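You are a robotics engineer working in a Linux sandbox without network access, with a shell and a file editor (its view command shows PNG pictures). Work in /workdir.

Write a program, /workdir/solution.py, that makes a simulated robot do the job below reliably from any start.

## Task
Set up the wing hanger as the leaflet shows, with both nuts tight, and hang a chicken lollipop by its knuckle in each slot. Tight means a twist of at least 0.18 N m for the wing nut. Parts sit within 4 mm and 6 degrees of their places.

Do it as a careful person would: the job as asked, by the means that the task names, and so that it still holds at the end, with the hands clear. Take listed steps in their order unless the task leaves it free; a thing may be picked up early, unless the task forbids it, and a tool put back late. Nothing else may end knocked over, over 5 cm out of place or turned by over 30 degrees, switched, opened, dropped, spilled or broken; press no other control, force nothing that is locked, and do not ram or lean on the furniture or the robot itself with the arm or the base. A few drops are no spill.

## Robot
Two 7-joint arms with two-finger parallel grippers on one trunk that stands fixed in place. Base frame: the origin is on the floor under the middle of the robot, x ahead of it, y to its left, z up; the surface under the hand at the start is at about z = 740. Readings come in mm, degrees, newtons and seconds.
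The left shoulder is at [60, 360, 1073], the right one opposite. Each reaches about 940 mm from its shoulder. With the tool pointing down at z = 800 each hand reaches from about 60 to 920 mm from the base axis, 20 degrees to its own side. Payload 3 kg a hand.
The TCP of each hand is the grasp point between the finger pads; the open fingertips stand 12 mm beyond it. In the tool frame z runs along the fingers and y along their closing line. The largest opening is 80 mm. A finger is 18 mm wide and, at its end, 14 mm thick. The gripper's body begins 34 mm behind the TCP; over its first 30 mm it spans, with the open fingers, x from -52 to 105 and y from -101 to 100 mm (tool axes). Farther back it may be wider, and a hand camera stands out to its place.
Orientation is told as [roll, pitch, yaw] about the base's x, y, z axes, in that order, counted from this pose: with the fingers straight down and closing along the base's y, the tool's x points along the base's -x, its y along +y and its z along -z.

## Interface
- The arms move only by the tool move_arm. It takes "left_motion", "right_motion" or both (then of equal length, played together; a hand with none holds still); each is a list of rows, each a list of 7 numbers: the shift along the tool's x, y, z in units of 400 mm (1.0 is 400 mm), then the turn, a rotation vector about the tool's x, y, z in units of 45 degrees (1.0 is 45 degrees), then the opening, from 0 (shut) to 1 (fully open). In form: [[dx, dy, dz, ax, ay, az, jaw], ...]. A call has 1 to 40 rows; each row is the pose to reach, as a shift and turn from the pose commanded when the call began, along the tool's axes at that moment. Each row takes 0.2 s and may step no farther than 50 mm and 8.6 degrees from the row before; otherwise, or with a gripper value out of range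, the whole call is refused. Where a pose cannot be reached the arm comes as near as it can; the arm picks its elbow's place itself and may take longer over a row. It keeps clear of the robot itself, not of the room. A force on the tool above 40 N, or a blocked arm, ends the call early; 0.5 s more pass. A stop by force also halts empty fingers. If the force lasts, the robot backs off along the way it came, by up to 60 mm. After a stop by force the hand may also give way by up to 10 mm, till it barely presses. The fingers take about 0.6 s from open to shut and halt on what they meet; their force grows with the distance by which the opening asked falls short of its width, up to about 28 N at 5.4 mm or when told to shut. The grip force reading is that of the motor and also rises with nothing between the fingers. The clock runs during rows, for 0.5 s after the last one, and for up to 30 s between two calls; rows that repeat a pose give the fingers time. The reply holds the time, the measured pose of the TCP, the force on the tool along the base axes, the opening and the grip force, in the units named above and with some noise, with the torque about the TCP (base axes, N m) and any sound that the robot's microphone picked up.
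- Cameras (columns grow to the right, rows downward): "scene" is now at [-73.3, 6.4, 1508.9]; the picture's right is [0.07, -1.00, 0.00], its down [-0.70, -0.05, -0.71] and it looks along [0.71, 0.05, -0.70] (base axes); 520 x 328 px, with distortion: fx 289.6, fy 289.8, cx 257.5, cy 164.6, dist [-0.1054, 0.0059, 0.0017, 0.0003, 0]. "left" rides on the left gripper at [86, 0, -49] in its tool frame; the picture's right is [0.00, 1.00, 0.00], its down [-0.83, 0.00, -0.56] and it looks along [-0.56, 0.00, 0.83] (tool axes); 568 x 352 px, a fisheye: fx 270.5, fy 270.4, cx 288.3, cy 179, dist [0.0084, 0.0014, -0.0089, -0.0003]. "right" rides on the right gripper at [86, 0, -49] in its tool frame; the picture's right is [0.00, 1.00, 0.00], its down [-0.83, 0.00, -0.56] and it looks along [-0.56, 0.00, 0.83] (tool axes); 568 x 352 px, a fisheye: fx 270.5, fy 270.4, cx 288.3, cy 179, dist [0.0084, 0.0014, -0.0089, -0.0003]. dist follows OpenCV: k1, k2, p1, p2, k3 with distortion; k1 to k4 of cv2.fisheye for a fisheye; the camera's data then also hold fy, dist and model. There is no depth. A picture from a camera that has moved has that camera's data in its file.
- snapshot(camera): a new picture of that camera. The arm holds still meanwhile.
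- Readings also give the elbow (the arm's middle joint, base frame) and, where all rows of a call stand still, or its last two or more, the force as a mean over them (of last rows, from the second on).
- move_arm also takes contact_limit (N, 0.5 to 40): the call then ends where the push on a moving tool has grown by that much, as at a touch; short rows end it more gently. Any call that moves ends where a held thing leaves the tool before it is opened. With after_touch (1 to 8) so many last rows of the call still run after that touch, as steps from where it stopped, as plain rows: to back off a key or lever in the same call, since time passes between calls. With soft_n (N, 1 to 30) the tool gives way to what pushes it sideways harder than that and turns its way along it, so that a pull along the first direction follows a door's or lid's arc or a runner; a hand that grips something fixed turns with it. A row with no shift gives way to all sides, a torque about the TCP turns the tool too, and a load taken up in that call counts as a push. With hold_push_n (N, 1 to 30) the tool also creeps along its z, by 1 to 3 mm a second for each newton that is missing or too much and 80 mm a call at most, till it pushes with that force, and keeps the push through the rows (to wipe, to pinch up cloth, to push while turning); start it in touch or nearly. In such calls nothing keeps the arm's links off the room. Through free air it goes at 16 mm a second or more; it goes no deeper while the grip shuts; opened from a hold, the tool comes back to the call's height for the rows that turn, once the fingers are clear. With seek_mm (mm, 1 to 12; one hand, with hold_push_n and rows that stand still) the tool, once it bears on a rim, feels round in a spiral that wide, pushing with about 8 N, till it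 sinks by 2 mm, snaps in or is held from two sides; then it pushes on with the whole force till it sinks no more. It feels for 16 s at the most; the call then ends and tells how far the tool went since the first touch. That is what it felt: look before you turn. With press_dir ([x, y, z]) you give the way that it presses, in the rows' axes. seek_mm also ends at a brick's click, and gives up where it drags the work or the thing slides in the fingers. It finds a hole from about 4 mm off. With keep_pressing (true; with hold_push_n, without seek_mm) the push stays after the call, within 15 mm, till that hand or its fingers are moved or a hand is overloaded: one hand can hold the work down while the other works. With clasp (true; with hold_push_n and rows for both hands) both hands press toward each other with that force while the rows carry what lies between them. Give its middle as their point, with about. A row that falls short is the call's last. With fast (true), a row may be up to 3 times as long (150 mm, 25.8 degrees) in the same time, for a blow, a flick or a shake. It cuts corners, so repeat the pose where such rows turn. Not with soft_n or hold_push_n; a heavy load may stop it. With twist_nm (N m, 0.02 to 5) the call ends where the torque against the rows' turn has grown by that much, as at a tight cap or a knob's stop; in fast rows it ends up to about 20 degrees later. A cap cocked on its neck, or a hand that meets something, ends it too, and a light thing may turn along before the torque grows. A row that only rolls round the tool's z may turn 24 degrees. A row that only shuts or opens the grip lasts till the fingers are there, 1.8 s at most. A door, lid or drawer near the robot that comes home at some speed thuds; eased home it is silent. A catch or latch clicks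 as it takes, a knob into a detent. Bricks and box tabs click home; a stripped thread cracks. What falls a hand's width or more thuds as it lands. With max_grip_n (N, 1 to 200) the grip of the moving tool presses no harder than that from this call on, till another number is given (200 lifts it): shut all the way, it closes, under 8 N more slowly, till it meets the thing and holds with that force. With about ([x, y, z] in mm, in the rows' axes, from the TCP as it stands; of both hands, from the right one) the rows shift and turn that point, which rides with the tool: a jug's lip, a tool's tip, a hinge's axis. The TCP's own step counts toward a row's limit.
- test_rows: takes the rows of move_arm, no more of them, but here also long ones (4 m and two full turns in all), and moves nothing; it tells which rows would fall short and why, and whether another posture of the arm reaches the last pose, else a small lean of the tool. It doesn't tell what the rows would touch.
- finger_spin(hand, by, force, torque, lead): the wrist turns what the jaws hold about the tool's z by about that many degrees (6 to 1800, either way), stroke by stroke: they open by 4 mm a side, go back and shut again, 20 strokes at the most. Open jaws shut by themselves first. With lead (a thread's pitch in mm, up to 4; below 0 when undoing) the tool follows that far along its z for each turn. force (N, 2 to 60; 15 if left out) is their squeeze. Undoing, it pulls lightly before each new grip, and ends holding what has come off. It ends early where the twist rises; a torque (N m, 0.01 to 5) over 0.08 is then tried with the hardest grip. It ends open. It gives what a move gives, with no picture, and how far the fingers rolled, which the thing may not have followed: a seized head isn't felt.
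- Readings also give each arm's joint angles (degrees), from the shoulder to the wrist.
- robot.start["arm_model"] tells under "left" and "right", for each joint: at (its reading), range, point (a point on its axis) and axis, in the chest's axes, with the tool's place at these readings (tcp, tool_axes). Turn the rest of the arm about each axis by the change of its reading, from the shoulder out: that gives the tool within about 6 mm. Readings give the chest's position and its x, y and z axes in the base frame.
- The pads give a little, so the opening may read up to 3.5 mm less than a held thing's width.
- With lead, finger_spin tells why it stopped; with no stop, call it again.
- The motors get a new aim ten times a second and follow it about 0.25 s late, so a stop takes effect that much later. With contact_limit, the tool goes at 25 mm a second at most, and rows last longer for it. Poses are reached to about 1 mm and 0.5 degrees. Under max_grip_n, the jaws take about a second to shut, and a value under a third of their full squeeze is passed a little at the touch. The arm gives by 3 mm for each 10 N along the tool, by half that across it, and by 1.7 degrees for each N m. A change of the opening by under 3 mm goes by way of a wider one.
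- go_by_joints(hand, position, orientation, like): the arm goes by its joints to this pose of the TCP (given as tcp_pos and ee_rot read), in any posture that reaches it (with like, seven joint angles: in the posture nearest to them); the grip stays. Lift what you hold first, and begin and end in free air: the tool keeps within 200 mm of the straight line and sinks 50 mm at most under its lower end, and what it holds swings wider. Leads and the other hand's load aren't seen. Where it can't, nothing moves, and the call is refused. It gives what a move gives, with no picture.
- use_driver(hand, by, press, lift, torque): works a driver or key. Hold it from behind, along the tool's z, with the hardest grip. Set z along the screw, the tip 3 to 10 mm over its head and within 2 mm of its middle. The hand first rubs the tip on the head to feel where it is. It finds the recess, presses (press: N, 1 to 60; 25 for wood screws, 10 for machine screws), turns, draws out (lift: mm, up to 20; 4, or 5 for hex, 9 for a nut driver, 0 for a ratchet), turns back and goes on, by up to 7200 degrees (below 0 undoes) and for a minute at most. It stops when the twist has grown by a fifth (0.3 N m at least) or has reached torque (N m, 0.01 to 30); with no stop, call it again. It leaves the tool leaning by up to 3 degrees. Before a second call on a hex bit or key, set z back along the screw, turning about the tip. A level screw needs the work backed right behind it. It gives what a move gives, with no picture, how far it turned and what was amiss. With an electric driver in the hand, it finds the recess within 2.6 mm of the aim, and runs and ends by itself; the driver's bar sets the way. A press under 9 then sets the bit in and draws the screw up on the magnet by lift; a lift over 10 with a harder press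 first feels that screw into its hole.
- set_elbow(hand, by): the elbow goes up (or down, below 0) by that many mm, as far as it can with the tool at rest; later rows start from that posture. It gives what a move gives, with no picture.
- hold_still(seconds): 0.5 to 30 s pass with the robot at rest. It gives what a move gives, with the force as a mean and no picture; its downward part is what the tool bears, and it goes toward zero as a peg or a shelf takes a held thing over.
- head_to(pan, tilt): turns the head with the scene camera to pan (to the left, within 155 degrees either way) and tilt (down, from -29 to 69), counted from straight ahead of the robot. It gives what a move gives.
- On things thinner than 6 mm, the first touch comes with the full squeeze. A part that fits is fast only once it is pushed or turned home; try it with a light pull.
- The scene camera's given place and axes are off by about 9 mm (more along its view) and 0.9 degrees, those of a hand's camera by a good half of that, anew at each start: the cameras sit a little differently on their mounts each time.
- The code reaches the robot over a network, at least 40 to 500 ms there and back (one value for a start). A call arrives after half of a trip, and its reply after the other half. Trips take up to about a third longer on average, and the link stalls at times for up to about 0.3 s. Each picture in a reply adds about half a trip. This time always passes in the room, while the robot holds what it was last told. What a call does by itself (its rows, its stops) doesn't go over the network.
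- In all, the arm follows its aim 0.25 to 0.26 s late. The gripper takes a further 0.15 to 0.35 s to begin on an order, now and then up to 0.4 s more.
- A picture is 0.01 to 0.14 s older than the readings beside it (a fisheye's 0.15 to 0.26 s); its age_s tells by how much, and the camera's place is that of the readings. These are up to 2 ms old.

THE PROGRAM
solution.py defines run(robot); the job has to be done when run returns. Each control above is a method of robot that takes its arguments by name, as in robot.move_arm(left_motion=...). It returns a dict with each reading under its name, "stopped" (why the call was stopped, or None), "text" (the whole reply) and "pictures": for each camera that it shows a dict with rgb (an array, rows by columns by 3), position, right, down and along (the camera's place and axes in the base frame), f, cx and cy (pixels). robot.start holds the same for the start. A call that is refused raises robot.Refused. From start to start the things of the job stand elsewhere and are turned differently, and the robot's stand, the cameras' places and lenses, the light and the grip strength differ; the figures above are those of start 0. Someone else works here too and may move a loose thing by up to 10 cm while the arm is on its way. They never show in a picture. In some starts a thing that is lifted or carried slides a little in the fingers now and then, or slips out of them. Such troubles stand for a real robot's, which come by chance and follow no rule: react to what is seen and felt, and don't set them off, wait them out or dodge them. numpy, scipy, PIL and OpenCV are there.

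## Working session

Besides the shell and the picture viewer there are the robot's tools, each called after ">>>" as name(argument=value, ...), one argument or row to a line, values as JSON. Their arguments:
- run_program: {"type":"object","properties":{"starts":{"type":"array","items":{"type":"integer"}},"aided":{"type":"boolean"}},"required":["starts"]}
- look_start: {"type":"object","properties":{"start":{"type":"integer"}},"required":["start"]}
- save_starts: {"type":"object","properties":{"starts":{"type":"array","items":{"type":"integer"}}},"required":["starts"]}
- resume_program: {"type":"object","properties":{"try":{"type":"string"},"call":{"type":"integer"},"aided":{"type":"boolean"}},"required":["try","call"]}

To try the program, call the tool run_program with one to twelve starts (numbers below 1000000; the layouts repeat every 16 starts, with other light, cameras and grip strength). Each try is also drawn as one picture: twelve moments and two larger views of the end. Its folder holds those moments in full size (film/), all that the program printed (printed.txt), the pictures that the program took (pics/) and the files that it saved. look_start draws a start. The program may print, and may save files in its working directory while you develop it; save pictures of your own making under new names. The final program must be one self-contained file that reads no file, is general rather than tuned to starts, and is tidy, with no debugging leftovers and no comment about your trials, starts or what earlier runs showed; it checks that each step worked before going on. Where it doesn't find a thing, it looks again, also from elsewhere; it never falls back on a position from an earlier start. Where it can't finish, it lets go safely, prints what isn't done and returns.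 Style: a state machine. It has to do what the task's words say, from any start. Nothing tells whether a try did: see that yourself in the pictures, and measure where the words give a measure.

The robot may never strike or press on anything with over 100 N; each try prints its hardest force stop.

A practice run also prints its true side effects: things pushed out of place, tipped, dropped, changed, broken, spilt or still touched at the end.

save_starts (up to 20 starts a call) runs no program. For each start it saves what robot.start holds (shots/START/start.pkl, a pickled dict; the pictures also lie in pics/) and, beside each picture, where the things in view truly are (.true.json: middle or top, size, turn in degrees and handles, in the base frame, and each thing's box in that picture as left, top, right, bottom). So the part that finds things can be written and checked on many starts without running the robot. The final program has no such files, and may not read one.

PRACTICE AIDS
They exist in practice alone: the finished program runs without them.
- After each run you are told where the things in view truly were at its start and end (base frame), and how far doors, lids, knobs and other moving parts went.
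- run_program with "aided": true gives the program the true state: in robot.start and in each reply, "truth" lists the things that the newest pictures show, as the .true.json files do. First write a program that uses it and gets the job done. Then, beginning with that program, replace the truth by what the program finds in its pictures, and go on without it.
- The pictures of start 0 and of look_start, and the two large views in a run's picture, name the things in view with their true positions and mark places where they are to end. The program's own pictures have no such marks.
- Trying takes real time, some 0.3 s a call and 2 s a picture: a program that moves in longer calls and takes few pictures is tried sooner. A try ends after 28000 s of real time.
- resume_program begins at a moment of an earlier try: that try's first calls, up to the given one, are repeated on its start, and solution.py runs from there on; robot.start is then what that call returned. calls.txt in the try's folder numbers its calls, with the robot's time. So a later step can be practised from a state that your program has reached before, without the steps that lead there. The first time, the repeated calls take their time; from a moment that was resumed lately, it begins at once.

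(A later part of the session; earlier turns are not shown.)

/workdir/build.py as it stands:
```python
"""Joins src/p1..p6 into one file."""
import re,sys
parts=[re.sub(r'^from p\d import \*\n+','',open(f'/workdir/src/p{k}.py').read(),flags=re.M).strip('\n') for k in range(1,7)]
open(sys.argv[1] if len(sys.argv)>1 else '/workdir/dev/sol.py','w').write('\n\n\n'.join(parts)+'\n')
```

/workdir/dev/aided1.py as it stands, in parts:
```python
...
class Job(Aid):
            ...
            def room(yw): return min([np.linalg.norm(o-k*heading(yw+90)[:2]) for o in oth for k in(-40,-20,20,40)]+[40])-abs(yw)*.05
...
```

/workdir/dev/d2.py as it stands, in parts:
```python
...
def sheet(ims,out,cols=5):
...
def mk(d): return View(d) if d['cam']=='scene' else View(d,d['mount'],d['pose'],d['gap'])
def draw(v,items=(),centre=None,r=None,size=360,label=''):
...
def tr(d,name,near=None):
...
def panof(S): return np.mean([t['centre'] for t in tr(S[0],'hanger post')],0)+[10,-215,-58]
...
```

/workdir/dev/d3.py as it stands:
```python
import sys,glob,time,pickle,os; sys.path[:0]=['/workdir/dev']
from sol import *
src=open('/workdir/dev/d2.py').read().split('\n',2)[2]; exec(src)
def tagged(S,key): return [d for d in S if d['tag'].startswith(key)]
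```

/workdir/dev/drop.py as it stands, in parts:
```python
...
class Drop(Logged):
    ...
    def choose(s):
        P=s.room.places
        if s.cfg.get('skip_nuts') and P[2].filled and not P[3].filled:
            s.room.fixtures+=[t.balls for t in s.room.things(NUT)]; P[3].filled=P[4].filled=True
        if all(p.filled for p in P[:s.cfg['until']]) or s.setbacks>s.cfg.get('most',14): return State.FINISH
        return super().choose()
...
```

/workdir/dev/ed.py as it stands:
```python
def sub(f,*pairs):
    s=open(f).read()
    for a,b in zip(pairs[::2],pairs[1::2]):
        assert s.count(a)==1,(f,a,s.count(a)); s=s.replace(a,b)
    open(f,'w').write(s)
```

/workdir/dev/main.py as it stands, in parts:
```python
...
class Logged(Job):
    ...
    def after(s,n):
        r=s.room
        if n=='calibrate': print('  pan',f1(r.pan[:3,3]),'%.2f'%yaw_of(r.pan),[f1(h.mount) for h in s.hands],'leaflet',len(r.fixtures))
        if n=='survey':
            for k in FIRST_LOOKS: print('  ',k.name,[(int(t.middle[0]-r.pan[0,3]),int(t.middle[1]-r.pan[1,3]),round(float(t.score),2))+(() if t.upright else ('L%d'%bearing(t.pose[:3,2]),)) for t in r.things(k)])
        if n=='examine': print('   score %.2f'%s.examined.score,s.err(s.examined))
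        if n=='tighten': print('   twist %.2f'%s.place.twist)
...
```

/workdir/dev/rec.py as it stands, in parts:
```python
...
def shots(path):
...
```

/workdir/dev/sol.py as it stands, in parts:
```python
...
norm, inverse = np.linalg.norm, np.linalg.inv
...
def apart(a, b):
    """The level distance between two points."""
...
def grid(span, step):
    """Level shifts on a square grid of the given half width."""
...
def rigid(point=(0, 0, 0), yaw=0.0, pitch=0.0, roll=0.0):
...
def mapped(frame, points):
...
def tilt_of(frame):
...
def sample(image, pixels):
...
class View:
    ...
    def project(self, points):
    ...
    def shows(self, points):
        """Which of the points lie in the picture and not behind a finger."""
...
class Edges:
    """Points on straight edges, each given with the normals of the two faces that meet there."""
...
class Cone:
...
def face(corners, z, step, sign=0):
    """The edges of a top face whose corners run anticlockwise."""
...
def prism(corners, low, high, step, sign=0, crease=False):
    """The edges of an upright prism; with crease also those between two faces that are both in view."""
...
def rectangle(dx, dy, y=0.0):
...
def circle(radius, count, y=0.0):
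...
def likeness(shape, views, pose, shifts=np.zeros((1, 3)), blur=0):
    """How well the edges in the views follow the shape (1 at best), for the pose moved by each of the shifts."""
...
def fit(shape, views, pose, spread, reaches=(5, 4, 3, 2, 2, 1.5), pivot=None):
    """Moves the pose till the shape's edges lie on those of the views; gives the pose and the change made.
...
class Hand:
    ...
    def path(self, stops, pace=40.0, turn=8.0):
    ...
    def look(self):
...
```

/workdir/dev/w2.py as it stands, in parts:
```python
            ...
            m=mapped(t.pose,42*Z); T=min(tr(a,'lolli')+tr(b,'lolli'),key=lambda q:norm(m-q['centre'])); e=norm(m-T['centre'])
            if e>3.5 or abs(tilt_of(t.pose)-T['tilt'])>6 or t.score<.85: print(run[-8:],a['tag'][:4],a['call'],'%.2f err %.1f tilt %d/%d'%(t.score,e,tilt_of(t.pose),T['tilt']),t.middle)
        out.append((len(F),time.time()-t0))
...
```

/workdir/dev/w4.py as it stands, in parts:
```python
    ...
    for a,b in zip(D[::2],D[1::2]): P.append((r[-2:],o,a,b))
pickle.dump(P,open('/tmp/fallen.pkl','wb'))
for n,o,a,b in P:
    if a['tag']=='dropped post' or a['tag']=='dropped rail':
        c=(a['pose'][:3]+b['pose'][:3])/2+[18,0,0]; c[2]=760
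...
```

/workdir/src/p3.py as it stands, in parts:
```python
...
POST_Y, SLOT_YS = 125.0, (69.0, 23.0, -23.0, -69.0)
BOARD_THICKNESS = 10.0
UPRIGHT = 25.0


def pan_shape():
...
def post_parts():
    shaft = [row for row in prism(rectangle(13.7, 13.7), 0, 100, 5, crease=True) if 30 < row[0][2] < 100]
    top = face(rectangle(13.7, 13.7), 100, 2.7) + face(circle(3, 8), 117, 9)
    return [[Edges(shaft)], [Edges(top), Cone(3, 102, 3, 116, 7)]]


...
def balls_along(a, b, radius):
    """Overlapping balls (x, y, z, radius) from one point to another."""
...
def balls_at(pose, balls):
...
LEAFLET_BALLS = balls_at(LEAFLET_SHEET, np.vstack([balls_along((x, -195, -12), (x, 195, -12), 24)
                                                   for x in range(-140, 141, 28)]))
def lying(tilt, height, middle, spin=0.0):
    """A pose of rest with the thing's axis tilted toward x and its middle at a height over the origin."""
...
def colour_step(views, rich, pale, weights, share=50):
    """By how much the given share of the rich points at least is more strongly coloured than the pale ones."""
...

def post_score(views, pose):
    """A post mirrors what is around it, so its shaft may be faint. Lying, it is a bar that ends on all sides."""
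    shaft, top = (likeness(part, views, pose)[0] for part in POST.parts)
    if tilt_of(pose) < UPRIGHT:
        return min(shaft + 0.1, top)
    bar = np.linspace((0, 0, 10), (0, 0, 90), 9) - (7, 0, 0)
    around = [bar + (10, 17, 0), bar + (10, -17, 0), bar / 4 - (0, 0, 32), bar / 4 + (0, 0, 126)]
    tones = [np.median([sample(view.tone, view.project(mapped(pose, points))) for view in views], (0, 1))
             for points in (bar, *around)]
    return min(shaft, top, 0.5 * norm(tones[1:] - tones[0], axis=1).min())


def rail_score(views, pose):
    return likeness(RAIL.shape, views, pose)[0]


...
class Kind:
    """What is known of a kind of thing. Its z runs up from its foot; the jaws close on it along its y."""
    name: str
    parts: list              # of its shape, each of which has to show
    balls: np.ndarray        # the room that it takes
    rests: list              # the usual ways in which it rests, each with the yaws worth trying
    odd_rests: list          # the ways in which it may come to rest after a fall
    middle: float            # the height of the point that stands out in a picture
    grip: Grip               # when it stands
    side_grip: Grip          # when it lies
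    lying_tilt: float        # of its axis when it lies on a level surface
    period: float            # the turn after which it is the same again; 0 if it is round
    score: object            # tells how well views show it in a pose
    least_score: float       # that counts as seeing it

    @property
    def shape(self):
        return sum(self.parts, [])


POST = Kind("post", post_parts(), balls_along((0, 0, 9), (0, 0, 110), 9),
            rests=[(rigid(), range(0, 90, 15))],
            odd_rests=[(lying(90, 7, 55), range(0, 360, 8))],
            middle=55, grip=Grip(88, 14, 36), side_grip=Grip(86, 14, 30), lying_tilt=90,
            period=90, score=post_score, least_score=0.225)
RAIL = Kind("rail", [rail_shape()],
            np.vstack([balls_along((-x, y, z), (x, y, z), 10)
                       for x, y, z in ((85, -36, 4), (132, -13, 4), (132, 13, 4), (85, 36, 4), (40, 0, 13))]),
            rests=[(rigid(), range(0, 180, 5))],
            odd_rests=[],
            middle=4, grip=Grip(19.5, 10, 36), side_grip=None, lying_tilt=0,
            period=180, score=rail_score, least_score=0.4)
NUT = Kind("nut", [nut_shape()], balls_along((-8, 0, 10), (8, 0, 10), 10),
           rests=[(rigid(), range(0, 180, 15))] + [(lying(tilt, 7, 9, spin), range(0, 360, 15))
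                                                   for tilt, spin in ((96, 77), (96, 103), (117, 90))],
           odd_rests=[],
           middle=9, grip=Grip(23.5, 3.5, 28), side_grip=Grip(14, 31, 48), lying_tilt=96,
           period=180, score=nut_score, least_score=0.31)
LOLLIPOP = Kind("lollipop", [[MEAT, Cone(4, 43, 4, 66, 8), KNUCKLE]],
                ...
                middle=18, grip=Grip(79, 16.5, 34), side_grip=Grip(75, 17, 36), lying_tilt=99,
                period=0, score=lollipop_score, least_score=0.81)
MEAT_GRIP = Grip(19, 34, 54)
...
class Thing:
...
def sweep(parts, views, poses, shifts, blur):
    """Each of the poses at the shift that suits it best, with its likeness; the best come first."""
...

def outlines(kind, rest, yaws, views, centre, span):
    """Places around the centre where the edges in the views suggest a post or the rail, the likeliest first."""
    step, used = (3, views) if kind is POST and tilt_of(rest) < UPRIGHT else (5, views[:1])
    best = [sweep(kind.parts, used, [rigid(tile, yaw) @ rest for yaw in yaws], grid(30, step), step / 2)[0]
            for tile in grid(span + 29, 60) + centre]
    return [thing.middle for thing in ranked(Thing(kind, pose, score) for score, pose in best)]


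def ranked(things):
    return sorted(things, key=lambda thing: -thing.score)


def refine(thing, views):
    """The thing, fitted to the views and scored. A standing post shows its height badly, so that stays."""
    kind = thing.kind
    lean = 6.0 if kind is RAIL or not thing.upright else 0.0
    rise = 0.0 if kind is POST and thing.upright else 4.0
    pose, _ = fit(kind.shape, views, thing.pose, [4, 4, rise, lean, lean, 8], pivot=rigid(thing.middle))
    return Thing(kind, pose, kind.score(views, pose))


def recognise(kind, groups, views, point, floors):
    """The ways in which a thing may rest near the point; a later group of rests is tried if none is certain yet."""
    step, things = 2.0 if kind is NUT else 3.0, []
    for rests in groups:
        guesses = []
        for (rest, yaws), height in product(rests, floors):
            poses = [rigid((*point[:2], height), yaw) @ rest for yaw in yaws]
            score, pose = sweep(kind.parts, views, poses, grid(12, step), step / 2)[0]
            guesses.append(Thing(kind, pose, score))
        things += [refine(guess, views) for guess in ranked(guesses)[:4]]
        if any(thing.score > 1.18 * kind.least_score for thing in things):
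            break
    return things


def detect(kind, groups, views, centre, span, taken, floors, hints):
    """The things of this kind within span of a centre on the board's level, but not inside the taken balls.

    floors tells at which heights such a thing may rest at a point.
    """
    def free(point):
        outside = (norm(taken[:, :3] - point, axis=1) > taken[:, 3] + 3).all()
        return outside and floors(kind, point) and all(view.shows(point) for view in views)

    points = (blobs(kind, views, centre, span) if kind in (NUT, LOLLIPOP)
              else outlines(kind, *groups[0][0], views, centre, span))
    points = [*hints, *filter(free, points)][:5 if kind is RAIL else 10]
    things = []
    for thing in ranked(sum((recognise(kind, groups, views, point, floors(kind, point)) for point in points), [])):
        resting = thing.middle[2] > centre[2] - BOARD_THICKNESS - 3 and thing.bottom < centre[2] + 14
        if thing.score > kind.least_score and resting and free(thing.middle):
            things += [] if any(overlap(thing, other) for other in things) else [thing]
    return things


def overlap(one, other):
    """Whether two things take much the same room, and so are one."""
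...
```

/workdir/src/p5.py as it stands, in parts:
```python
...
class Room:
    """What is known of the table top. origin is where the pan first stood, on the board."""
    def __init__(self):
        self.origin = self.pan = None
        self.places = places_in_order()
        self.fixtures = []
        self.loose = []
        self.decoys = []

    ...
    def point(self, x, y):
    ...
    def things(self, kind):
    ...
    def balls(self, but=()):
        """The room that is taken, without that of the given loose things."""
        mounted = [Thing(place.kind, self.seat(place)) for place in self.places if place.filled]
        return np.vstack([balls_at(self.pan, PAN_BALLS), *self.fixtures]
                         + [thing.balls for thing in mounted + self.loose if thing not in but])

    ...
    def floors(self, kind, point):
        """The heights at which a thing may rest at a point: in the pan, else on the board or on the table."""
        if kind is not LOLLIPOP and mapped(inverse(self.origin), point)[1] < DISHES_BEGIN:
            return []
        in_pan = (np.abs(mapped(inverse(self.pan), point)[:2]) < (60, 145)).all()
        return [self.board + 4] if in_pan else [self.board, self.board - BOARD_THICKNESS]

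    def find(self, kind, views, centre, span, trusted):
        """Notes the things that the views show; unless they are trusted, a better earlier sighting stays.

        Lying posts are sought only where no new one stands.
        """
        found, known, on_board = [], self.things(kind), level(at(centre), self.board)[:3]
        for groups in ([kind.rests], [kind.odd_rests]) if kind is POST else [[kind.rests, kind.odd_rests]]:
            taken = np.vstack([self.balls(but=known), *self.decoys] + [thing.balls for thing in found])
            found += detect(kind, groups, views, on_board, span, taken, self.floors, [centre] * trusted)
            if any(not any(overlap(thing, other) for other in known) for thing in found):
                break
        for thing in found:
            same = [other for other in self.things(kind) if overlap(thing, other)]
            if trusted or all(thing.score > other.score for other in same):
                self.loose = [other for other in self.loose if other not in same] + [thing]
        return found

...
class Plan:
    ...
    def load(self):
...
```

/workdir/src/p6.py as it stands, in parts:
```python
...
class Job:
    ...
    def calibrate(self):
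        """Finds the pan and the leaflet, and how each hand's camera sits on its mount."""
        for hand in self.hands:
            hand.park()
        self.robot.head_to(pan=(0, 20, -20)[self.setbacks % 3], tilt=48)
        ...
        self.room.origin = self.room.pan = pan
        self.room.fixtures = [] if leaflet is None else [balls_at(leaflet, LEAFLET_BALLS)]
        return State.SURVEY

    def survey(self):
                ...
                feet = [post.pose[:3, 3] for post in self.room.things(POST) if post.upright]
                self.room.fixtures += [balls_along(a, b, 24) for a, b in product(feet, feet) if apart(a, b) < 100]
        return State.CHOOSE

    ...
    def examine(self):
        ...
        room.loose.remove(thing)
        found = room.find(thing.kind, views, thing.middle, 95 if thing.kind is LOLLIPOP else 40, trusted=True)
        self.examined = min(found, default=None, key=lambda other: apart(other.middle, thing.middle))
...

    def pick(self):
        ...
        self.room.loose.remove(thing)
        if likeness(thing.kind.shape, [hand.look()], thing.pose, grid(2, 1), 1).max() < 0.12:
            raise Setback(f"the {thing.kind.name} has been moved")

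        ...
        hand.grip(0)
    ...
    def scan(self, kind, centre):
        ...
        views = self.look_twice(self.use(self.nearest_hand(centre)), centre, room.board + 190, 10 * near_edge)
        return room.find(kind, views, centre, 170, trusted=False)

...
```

View /workdir/v/a.png

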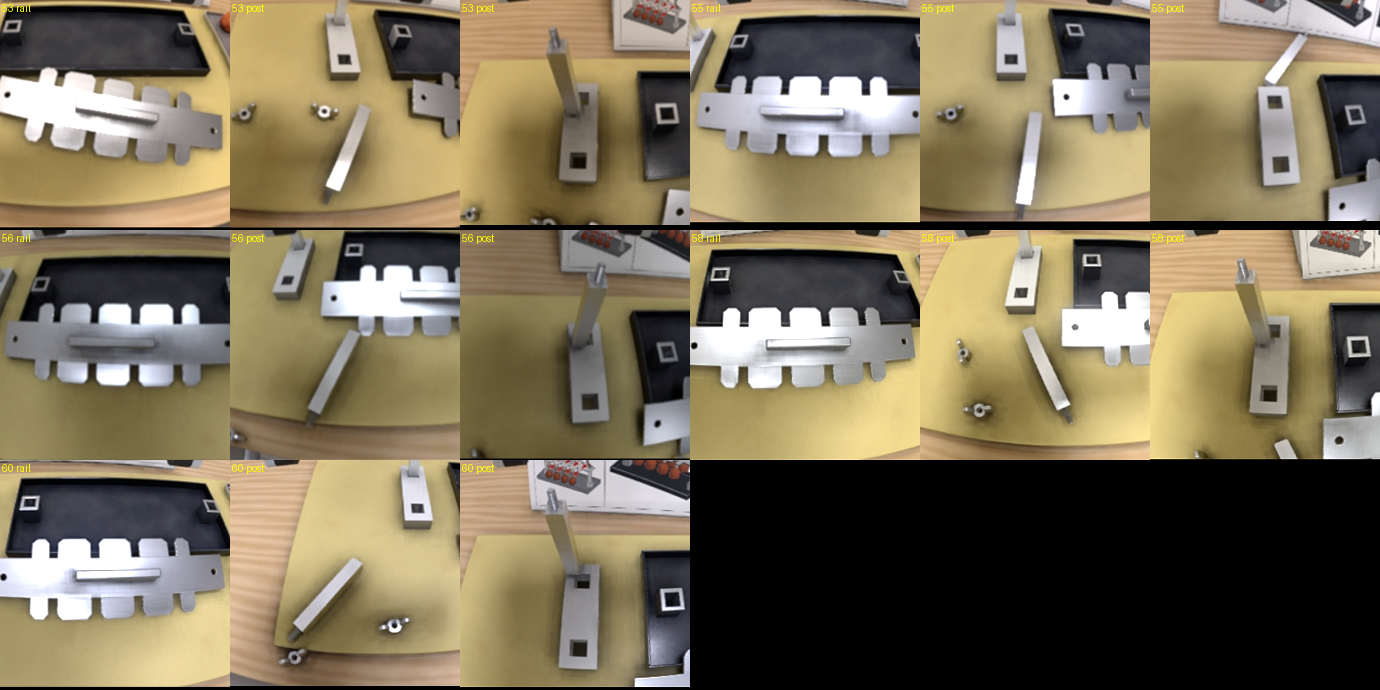

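```bash
cd /workdir; python3 - <<'E'
import sys; sys.path.insert(0,'dev')
from ed import sub
s=open('src/p3.py').read()
a=s.index('def post_score('); b=s.index('def rail_score(')
s=s[:a]+'''def bar_contrast(views, pose, shifts=np.zeros((1, 3))):
    """By how much a lying post is more silvery than what is beside it and beyond its ends, for each of the shifts."""
    bar = np.linspace((-7, 0, 9), (-7, 0, 91), 6)
    inside, *around = (np.mean([sample(view.tone, view.project(mapped(pose, points) + shifts[:, None])) @ [1, -1, -1]
                                for view in views], 0)
                       for points in (bar, bar + (0, 13, 0), bar - (0, 13, 0), [(-7, 0, -12), (-7, 0, 112)]))
    return inside.min(1) - np.max([side.mean(1) for side in around], 0)


def post_score(views, pose):
    """A standing post mirrors what is around it, so its shaft may be faint. A lying one mirrors the ceiling."""
    shaft, top = (likeness(part, views, pose)[0] for part in POST.parts)
    if tilt_of(pose) < UPRIGHT:
        return min(shaft + 0.1, top)
    return min(shaft - 0.1, 0.5 * bar_contrast(views, pose)[0], 0.2) + 0.2 * top


'''+s[b:]
a=s.index('def outlines('); b=s.index('def ranked(')
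s=s[:a]+'''def outlines(kind, rest, yaws, views, centre, span):
    """Places around the centre where the views suggest a post or the rail, the likeliest first."""
    step, used = (3, views) if kind is POST else (5, views[:1])
    guesses, shifts = [], grid(30, step)
    for tile in grid(span + 29, 60) + centre:
        poses = [rigid(tile, yaw) @ rest for yaw in yaws]
        if tilt_of(rest) < UPRIGHT:
            score, pose = sweep(kind.parts, used, poses, shifts, step / 2)[0]
        else:
            scores = np.max([bar_contrast(views, pose, shifts) for pose in poses], 0)
            score, pose = scores.max(), rigid(shifts[scores.argmax()]) @ poses[0]
        guesses.append(Thing(kind, pose, score))
    return [thing.middle for thing in ranked(guesses)]


'''+s[b:]
open('src/p3.py','w').write(s)
sub('src/p3.py','odd_rests=[(lying(90, 7, 55), range(0, 360, 8))],','odd_rests=[(lying(90, 7, 55), range(first, first + 180, 6)) for first in (0, 180)],',
'''            odd_rests=[],
            middle=4,''','''            odd_rests=[(rigid(height * Z, roll=roll), range(0, 360, 5)) for height, roll in ((10, 12), (14, 19))],
            middle=4,''',
'thing.bottom < centre[2] + 14','thing.bottom < centre[2] + HOLDER_HEIGHT + 4',
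'BOARD_THICKNESS = 10.0\n','BOARD_THICKNESS, HOLDER_HEIGHT = 10.0, 20.0\n',
'''           odd_rests=[],
           middle=9''','''           odd_rests=[(lying(180, 11.3, 9, 90), range(0, 180, 15))],
           middle=9''')
sub('src/p5.py','''        """The heights at which a thing may rest at a point: in the pan, else on the board or on the table."""
''','''        """The heights at which a thing may rest at a point: in or on the posts' holder, in the pan, or elsewhere."""
''','''        in_pan = (np.abs(''','''        if kind is POST and any(apart(ball, point) < 25 for ball in self.holder):
            return [self.board, self.board + HOLDER_HEIGHT]
        in_pan = (np.abs(''','''        self.fixtures = []
''','''        self.leaflet = self.holder = np.zeros((0, 4))
''','*self.fixtures]','self.leaflet, self.holder]')
sub('src/p6.py','''        self.room.fixtures = [] if leaflet is None else [balls_at(leaflet, LEAFLET_BALLS)]
''','''        if leaflet is not None:
            self.room.leaflet = balls_at(leaflet, LEAFLET_BALLS)
''','''                self.room.fixtures += [balls_along(a, b, 24) for a, b in product(feet, feet) if apart(a, b) < 100]
''','''                self.room.holder = np.vstack([self.room.holder] + [balls_along(a, b, 24) for a, b in product(feet, feet)
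                                                                   if apart(a, b) < 100])
''')
sub('dev/main.py','len(r.fixtures)','len(r.leaflet)')
sub('dev/drop.py',"s.room.fixtures+=[t.balls for t in s.room.things(NUT)]","s.room.leaflet=np.vstack([s.room.leaflet]+[t.balls for t in s.room.things(NUT)])")
E
grep -n "fixtures" dev/mock1.py; python3 build.py
cat > dev/w5.py <<'E'
from d3 import *
P=pickle.load(open('/tmp/fallen.pkl','rb')); name=sys.argv[1]; K,h,nm={'post':(POST,58.5,'post'),'rail':(RAIL,11,'rail'),'nut':(NUT,10,'nut')}[name]
if name=='post':
    S=shots('runs/027_start54'); D=[d for d in S if d['tag'].startswith(('recover','search'))]
    for a,b in list(zip(D[::2],D[1::2]))[:12]: a['tag']='dropped post'; P.append(('54',panof(S),a,b))
for i,(n,o,a,b) in enumerate(P):
    if name not in a['tag'] or i%int(sys.argv[3])!=int(sys.argv[2]): continue
    V=[mk(a),mk(b)]; c=(a['pose'][:3]+b['pose'][:3])/2+[18,0,0]; R=Room(); R.origin=R.pan=rigid((o[0],o[1],750.4)); R.holder=balls_along(R.point(-45,215),R.point(25,215),24)
    T=tr(a,nm); close=a['tag'][0]=='c'; t0=time.time()
    if name=='post':
        R.loose=[Thing(POST,rigid(np.array(t['centre'])-58*Z),.4) for t in T if t['tilt']<5 and t['centre'][2]<815]
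    t=min(T,key=lambda t:apart(c,np.array(t['centre']))) if T else None
    F=R.find(K,V,np.array(t['centre'])+[2,-2,0] if close else c,40 if close else 170,close); out=[]
    for x in F:
        m=mapped(x.pose,h*Z); q=min(T,key=lambda t:norm(m-t['centre'])) if T else dict(centre=[0,0,0],tilt=-1)
        out.append('%.2f err %.1f tilt %d/%d'%(x.score,norm(m-q['centre']),tilt_of(x.pose),q['tilt'])+(' at %s'%(m-o) if norm(m-q['centre'])>20 else ''))
    print(n,a['tag'][:5],out,'| true',[(t['tilt'],int(t['centre'][2]-750)) for t in T if apart(c,np.array(t['centre']))<(40 if close else 170)],'%.0fs'%(time.time()-t0),flush=True)
E
(python3 dev/w5.py post 0 2; python3 dev/w5.py nut 0 1) > /tmp/a.txt & (python3 dev/w5.py post 1 2; python3 dev/w5.py rail 0 1) > /tmp/b.txt; wait; cat /tmp/a.txt /tmp/b.txt
```

```text
53 dropp ['0.26 err 1.3 tilt 0/0', '0.28 err 0.9 tilt 91/90'] | true [(90, 7), (0, 58)] 23s
53 dropp [] | true [(90, 7), (0, 78)] 20s
55 dropp ['0.30 err 1.4 tilt 0/0'] | true [(90, 7), (0, 58)] 23s
55 dropp ['0.24 err 24.4 tilt 90/90 at [ 85.  198.3   4.8]'] | true [(90, 7)] 23s
56 dropp ['0.28 err 1.2 tilt 90/90'] | true [(90, 7)] 24s
56 dropp ['0.24 err 114.6 tilt 0/90 at [-78.3  93.   58.9]'] | true [(0, 78)] 4s
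58 dropp ['0.29 err 1.0 tilt 0/0', '0.28 err 0.9 tilt 90/90'] | true [(90, 7), (0, 58)] 19s
58 dropp ['0.43 err 1.2 tilt 0/0'] | true [(90, 7), (0, 78)] 4s
60 dropp ['0.29 err 1.5 tilt 90/90'] | true [(90, 7)] 17s
60 dropp [] | true [(0, 78)] 18s
54 dropp ['0.41 err 1.4 tilt 0/0'] | true [(90, 11)] 17s
54 dropp [] | true [] 21s
54 dropp [] | true [] 25s
54 dropp ['0.26 err 1.0 tilt 0/0'] | true [(90, 11), (0, 62)] 26s
54 dropp [] | true [] 18s
54 dropp ['0.49 err 1.2 tilt 0/0', '0.24 err 0.9 tilt 91/90'] | true [(90, 11), (0, 62)] 20s
53 dropp ['0.47 err 0.8 tilt 0/0', '0.45 err 1.3 tilt 0/0'] | true [(0, 10), (0, 10)] 20s
53 close ['0.41 err 1.6 tilt 0/0'] | true [(0, 10)] 4s
55 dropp ['0.52 err 0.5 tilt 0/0', '0.48 err 0.8 tilt 0/0'] | true [(0, 10), (0, 10)] 19s
55 close ['0.42 err 0.8 tilt 0/0'] | true [(0, 10)] 5s
56 dropp ['0.43 err 2.1 tilt 178/180', '0.36 err 1.6 tilt 0/0'] | true [(180, 0)] 29s
56 close ['0.36 err 2.0 tilt 177/180'] | true [(180, 0)] 16s
58 dropp ['0.55 err 1.4 tilt 0/0', '0.40 err 1.2 tilt 0/0'] | true [(0, 10), (0, 10)] 22s
58 close ['0.45 err 1.0 tilt 0/0'] | true [(0, 10)] 3s
60 dropp ['0.55 err 0.4 tilt 0/0', '0.47 err 1.9 tilt 0/0'] | true [(0, 10), (0, 0)] 17s
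60 close ['0.47 err 1.4 tilt 0/0'] | true [(0, 10)] 6s
53 close ['0.24 err 58.4 tilt 0/90 at [-146.6  197.9   58.9]'] | true [(90, 7)] 2s
53 close ['0.39 err 1.0 tilt 0/0'] | true [(0, 78)] 3s
55 close ['0.25 err 4.7 tilt 96/90'] | true [(90, 7)] 12s
55 close [] | true [(90, 7)] 12s
56 close ['0.25 err 12.4 tilt 89/90'] | true [(90, 7)] 15s
56 close ['0.38 err 1.3 tilt 0/0'] | true [(0, 78)] 2s
58 close ['0.28 err 2.8 tilt 97/90'] | true [(90, 7)] 13s
58 close ['0.46 err 1.2 tilt 0/0'] | true [(0, 78)] 3s
60 close ['0.29 err 2.4 tilt 89/90'] | true [(90, 7)] 14s
60 close ['0.42 err 1.0 tilt 0/0'] | true [(0, 78)] 3s
54 dropp [] | true [] 20s
54 dropp [] | true [] 21s
54 dropp [] | true [] 20s
54 dropp [] | true [] 18s
54 dropp [] | true [] 18s
54 dropp [] | true [] 17s
53 dropp ['0.80 err 1.3 tilt 8/9'] | true [(9, 20)] 22s
53 close ['0.73 err 1.6 tilt 8/9'] | true [(9, 20)] 20s
55 dropp ['0.83 err 1.0 tilt 12/14'] | true [(14, 21)] 25s
55 close ['0.75 err 1.3 tilt 12/14'] | true [(14, 21)] 14s
56 dropp ['0.84 err 1.4 tilt 19/20'] | true [(20, 25)] 24s
56 close ['0.77 err 1.5 tilt 19/20'] | true [(20, 25)] 13s
58 dropp ['0.84 err 1.4 tilt 13/15'] | true [(15, 22)] 23s
58 close ['0.77 err 1.0 tilt 13/15'] | true [(15, 22)] 15s
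60 dropp ['0.84 err 0.5 tilt 13/14'] | true [(14, 22)] 28s
60 close ['0.76 err 0.9 tilt 13/14'] | true [(14, 22)] 17s
```

```bash
cd /workdir; cat > dev/w6.py <<'E'
from d3 import *
P=[p for p in pickle.load(open('/tmp/fallen.pkl','rb')) if 'post' in p[2]['tag']]
S=shots('runs/027_start54'); D=[d for d in S if d['tag'].startswith(('recover','search'))]
for a,b in list(zip(D[::2],D[1::2]))[:10]: P.append(('54',panof(S),a,b))
rest=POST.odd_rests[0][0]; ims=[]
BAR=[Edges([r for r in prism(rectangle(13.7,13.7),0,100,3.5,crease=True) if r[0][0]<-6.8])]; STUD=[Cone(3,102,3,116,7),Edges(face(circle(3,8),117,9))]
for n,o,a,b in P:
    V=[mk(a),mk(b)]; c=(a['pose'][:3]+b['pose'][:3])/2+[18,0,0]; c[2]=750.4; T=[t for t in tr(a,'post') if t['tilt']>80 and apart(c,np.array(t['centre']))<170]; s=''
    sh=grid(170,4); ok=V[0].shows(c+sh)&V[1].shows(c+sh)
    if T: ok&=norm(c+sh-T[0]['centre'],axis=1)>45
    sc=np.max([bar_contrast(V,rigid(c,y)@rest,sh[ok]) for y in range(0,180,6)],0); s='false %.2f at %s'%(sc.max(),(c+sh[ok][sc.argmax()]-o)[:2])
    for t in T[:1]:
        g=max((rigid(t['centre'],t['yaw']+y,90)@rigid((0,0,-58.5)) for y in (90,270)),key=lambda p:bar_contrast(V,p)[0]); r=g@rigid((0,0,100),roll=180)
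        s+=' | true %.2f'%bar_contrast(V,g)[0]+' bar %.2f shaft %.2f top %.2f/%.2f stud %.2f/%.2f'%(likeness(BAR,V,g,grid(1,1)).max(),likeness(POST.parts[0],V,g,grid(1,1)).max(),*[likeness(q,V,p,grid(1,1)).max() for q in (POST.parts[1],STUD) for p in (g,r)])
        ims+=[draw(v,[(BAR+STUD,g)],t['centre'],75,190,n) for v in V[:1]]
    print(n,a['tag'][:5],s,flush=True)
sheet(ims,'a.png',7)
E
python3 dev/w6.py
```

```text
53 dropp false 0.62 at [-117.3   80.4] | true -0.84 bar -0.11 shaft -0.18 top 0.01/0.01 stud -0.00/0.01
53 close false 0.65 at [-116.9   81.9] | true -0.50 bar -0.05 shaft -0.07 top 0.01/-0.00 stud 0.01/0.01
53 dropp false 0.50 at [-98.9  95. ] | true -0.83 bar 0.00 shaft 0.00 top 0.00/0.00 stud 0.00/0.00
53 close false 0.53 at [-97.5  94.5]
55 dropp false 0.48 at [-87.9 133.1] | true 1.19 bar 0.82 shaft 0.77 top 0.41/-0.11 stud 0.36/-0.11
55 close false 0.42 at [-99.  136.1] | true 1.08 bar 0.78 shaft 0.69 top 0.30/-0.13 stud 0.43/-0.13
55 dropp false 0.88 at [ 61.8 213.2] | true 0.21 bar 0.80 shaft 0.74 top 0.04/0.10 stud 0.04/-0.01
55 close false 0.90 at [ 62.4 214.3] | true 0.44 bar 0.79 shaft 0.73 top 0.06/0.08 stud 0.06/-0.04
56 dropp false 0.49 at [-61.2 118.2] | true 0.50 bar 0.80 shaft 0.67 top 0.38/0.17 stud 0.35/0.17
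56 close false 0.53 at [-126.4  115.8] | true 0.05 bar 0.76 shaft 0.67 top 0.31/0.07 stud 0.40/0.07
56 dropp false 0.56 at [-18.8 217. ]
56 close false 0.75 at [-82.9 124.2]
58 dropp false 0.60 at [-24.9 220.2] | true 1.20 bar 0.85 shaft 0.76 top 0.42/-0.07 stud 0.45/-0.07
58 close false 0.58 at [ -4.9 217.3] | true 1.09 bar 0.79 shaft 0.72 top 0.35/-0.14 stud 0.45/-0.14
58 dropp false 0.65 at [-97.  107.4] | true -0.66 bar 0.70 shaft 0.00 top 0.00/0.13 stud 0.00/-0.02
58 close false 0.71 at [-27.1 216.1] | true -0.64 bar 0.67 shaft 0.00 top 0.00/0.10 stud 0.00/-0.01
60 dropp false 0.50 at [-23.9 218.1] | true 1.22 bar 0.85 shaft 0.78 top 0.42/-0.09 stud 0.51/-0.09
60 close false 0.18 at [-69.1 458.4] | true 1.12 bar 0.78 shaft 0.70 top 0.42/-0.12 stud 0.54/-0.12
60 dropp false 0.52 at [ -0.7 200.8]
60 close false 0.58 at [  1.2 200.8]
54 recov false 0.33 at [-131.9   47.1] | true -0.63 bar -0.08 shaft -0.20 top 0.08/-0.17 stud -0.09/-0.17
54 searc false 0.53 at [ -3.2 216.7]
54 searc false 0.72 at [ -8.2 216.2]
54 recov false 0.27 at [-156.1  147.3]
54 searc false 0.62 at [  0.9 199.9]
54 searc false 0.19 at [-154.6  144. ]
54 searc false 0.45 at [176.3 -36.8] | true -0.49 bar -0.13 shaft -0.11 top -0.00/0.00 stud -0.00/0.00
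54 searc false 0.19 at [ -5.5 407.1]
54 searc false 0.45 at [-139.3   39. ]
54 searc false 0.19 at [-343.2  441.9]
```

View /workdir/v/a.png

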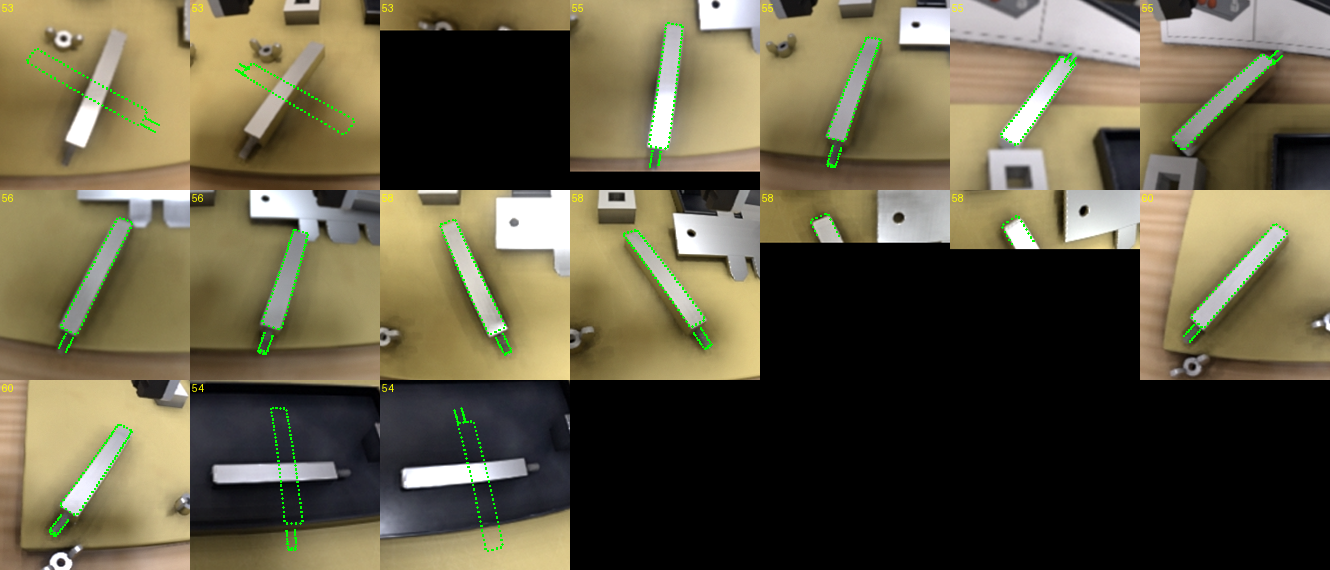

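```bash
cd /workdir; python3 - <<'E'
import sys; sys.path.insert(0,'dev')
from ed import sub
s=open('src/p3.py').read()
a=s.index('def bar_contrast('); b=s.index('def rail_score(')
s=s[:a]+'''def post_score(views, pose):
    """A standing post mirrors what is around it, so its shaft may be faint. A lying one is a silvery bar."""
    sides, ends = (likeness(part, views, pose)[0] for part in POST.parts_in(pose))
    if tilt_of(pose) < UPRIGHT:
        return min(sides + 0.1, ends)
    bar = np.linspace((-7, 0, 9), (-7, 0, 91), 6)
    beside = np.vstack([bar + (0, 13, 0), bar - (0, 13, 0)])
    contrast = colour_step(views, mapped(pose, beside), mapped(pose, bar), [-1, 1, 1], 80)
    return 0.6 * min(sides, ends + 0.2, contrast) + 0.15 * likeness([STUD], views, pose)[0]


'''+s[b:]
a=s.index('def outlines('); b=s.index('def ranked(')
s=s[:a]+'''def outlines(kind, rest, yaws, views, centre, span):
    """Places around the centre where the edges in the views suggest a post or the rail, the likeliest first."""
    step, used = (3, views) if kind is POST and tilt_of(rest) < UPRIGHT else (4, views[:1])
    best = [sweep(kind.parts_in(rest), used, [rigid(tile, yaw) @ rest for yaw in yaws], grid(32, step), step / 2)[0]
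            for tile in grid(span + 29, 60) + centre]
    return [thing.middle for thing in ranked(Thing(kind, pose, score) for score, pose in best)]


'''+s[b:]
open('src/p3.py','w').write(s)
sub('src/p3.py','''    return [[Edges(shaft)], [Edges(top), Cone(3, 102, 3, 116, 7)]]
''','''    return [[Edges(shaft)], [Edges(top), STUD]]


def lying_post_parts():
    upper = [row for row in prism(rectangle(13.7, 13.7), 0, 100, 3, crease=True) if row[0][0] < -6.8]
    return [[Edges([row for row in upper if (0 < row[0][2] < 100) == along])] for along in (True, False)]
''','''UPRIGHT = 25.0
''','''UPRIGHT = 25.0
STUD = Cone(3, 102, 3, 116, 7)
''','''    least_score: float       # that counts as seeing it

    @property
    def shape(self):
        return sum(self.parts, [])
''','''    least_scores: tuple      # that count as seeing it from afar and from close by
    lying_parts: list = None

    @property
    def shape(self):
        return sum(self.parts, [])

    def parts_in(self, pose):
        return self.lying_parts if self.lying_parts and tilt_of(pose) > UPRIGHT else self.parts
''','least_score=0.225)','least_scores=(0.225, 0.3), lying_parts=lying_post_parts())','least_score=0.4)','least_scores=(0.4, 0.4))',
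'least_score=0.31)','least_scores=(0.31, 0.31))','least_score=0.81)','least_scores=(0.81, 0.81))',
'''    @property
    def balls(self):
        return balls_at(self.pose''','''    @property
    def shape(self):
        return sum(self.kind.parts_in(self.pose), [])

    @property
    def balls(self):
        return balls_at(self.pose''',
'fit(kind.shape, views, thing.pose, [4, 4','fit(thing.shape, views, thing.pose, [4, 4',
'sweep(kind.parts, views, poses, grid(12','sweep(kind.parts_in(rest), views, poses, grid(12',
'1.18 * kind.least_score ','1.18 * kind.least_scores[1] ',
'def detect(kind, groups, views, centre, span, taken, floors, hints):','def detect(kind, groups, views, centre, span, taken, floors, close):',
'[*hints, *filter(free, points)]','[centre, *filter(free, points)]',
'thing.score > kind.least_score and','thing.score > kind.least_scores[close] and',
'''    """The thing, fitted to the views and scored. A standing post shows its height badly, so that stays."""
    kind = thing.kind
    lean = 6.0 if kind is RAIL or not thing.upright else 0.0
    rise = 0.0 if kind is POST and thing.upright else 4.0
''','''    """The thing, fitted to the views and scored. A post shows its height and its lean badly, so those stay."""
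    kind = thing.kind
    lean = 6.0 if kind is RAIL or kind is not POST and not thing.upright else 0.0
    rise = 0.0 if kind is POST else 4.0
''')
sub('src/p5.py','''self.floors, [centre] * trusted)
            if any(not any(overlap(thing, other) for other in known) for thing in found):
                break
''','''self.floors, close)
            new = [thing for thing in found if not any(overlap(thing, other) for other in known)]
            if any(thing.score > kind.least_scores[1] for thing in new):
                break
''','def find(self, kind, views, centre, span, trusted):','def find(self, kind, views, centre, span, close):',
'unless they are trusted,','unless they are from close by,','if trusted or all(','if close or all(',
'''            taken = np.vstack([self.balls(but=known), *self.decoys] + [thing.balls for thing in found])
''','''            taken = np.vstack([self.balls(but=known), *self.decoys])
''')
sub('src/p6.py','trusted=True','close=True','trusted=False','close=False','likeness(thing.kind.shape, [hand.look()]','likeness(thing.shape, [hand.look()]')
sub('dev/mock1.py','xxxx','xxxx') if 0 else None
E
grep -n "trusted\|def find" dev/mock1.py; python3 build.py
(python3 dev/w5.py post 0 2) > /tmp/a.txt & (python3 dev/w5.py post 1 2) > /tmp/b.txt; wait; cat /tmp/a.txt /tmp/b.txt
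```

```text
53 dropp ['0.26 err 1.3 tilt 0/0', '0.53 err 1.1 tilt 89/90'] | true [(90, 7), (0, 58)] 23s
53 dropp ['0.40 err 0.9 tilt 0/0'] | true [(90, 7), (0, 78)] 7s
55 dropp ['0.30 err 1.4 tilt 0/0', '0.50 err 0.7 tilt 89/90'] | true [(90, 7), (0, 58)] 18s
55 dropp ['0.40 err 16.3 tilt 89/90'] | true [(90, 7)] 18s
56 dropp ['0.47 err 1.2 tilt 89/90'] | true [(90, 7)] 17s
56 dropp ['0.38 err 1.1 tilt 0/0', '0.24 err 114.6 tilt 0/90 at [-78.3  93.   58.9]'] | true [(0, 78)] 4s
58 dropp ['0.29 err 1.0 tilt 0/0', '0.53 err 1.2 tilt 89/90'] | true [(90, 7), (0, 58)] 17s
58 dropp ['0.43 err 1.2 tilt 0/0'] | true [(90, 7), (0, 78)] 6s
60 dropp ['0.53 err 0.9 tilt 89/90'] | true [(90, 7)] 21s
60 dropp ['0.38 err 1.2 tilt 0/0'] | true [(0, 78)] 6s
54 dropp ['0.41 err 1.4 tilt 0/0', '0.52 err 0.9 tilt 89/90'] | true [(90, 11)] 21s
54 dropp [] | true [] 25s
54 dropp [] | true [] 19s
54 dropp ['0.26 err 1.0 tilt 0/0'] | true [(90, 11), (0, 62)] 20s
54 dropp [] | true [] 21s
54 dropp ['0.49 err 1.2 tilt 0/0', '0.45 err 16.9 tilt 89/90'] | true [(90, 11), (0, 62)] 22s
53 close ['0.54 err 0.9 tilt 89/90'] | true [(90, 7)] 15s
53 close ['0.39 err 1.0 tilt 0/0'] | true [(0, 78)] 4s
55 close ['0.54 err 0.6 tilt 89/90'] | true [(90, 7)] 14s
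55 close ['0.44 err 0.6 tilt 89/90'] | true [(90, 7)] 10s
56 close ['0.48 err 1.2 tilt 89/90'] | true [(90, 7)] 11s
56 close ['0.38 err 1.3 tilt 0/0'] | true [(0, 78)] 3s
58 close ['0.55 err 1.1 tilt 89/90'] | true [(90, 7)] 11s
58 close ['0.46 err 1.2 tilt 0/0'] | true [(0, 78)] 2s
60 close ['0.53 err 1.1 tilt 89/90'] | true [(90, 7)] 10s
60 close ['0.42 err 1.0 tilt 0/0'] | true [(0, 78)] 2s
54 dropp [] | true [] 19s
54 dropp [] | true [] 21s
54 dropp [] | true [] 22s
54 dropp [] | true [] 26s
54 dropp [] | true [] 24s
54 dropp [] | true [] 21s
```

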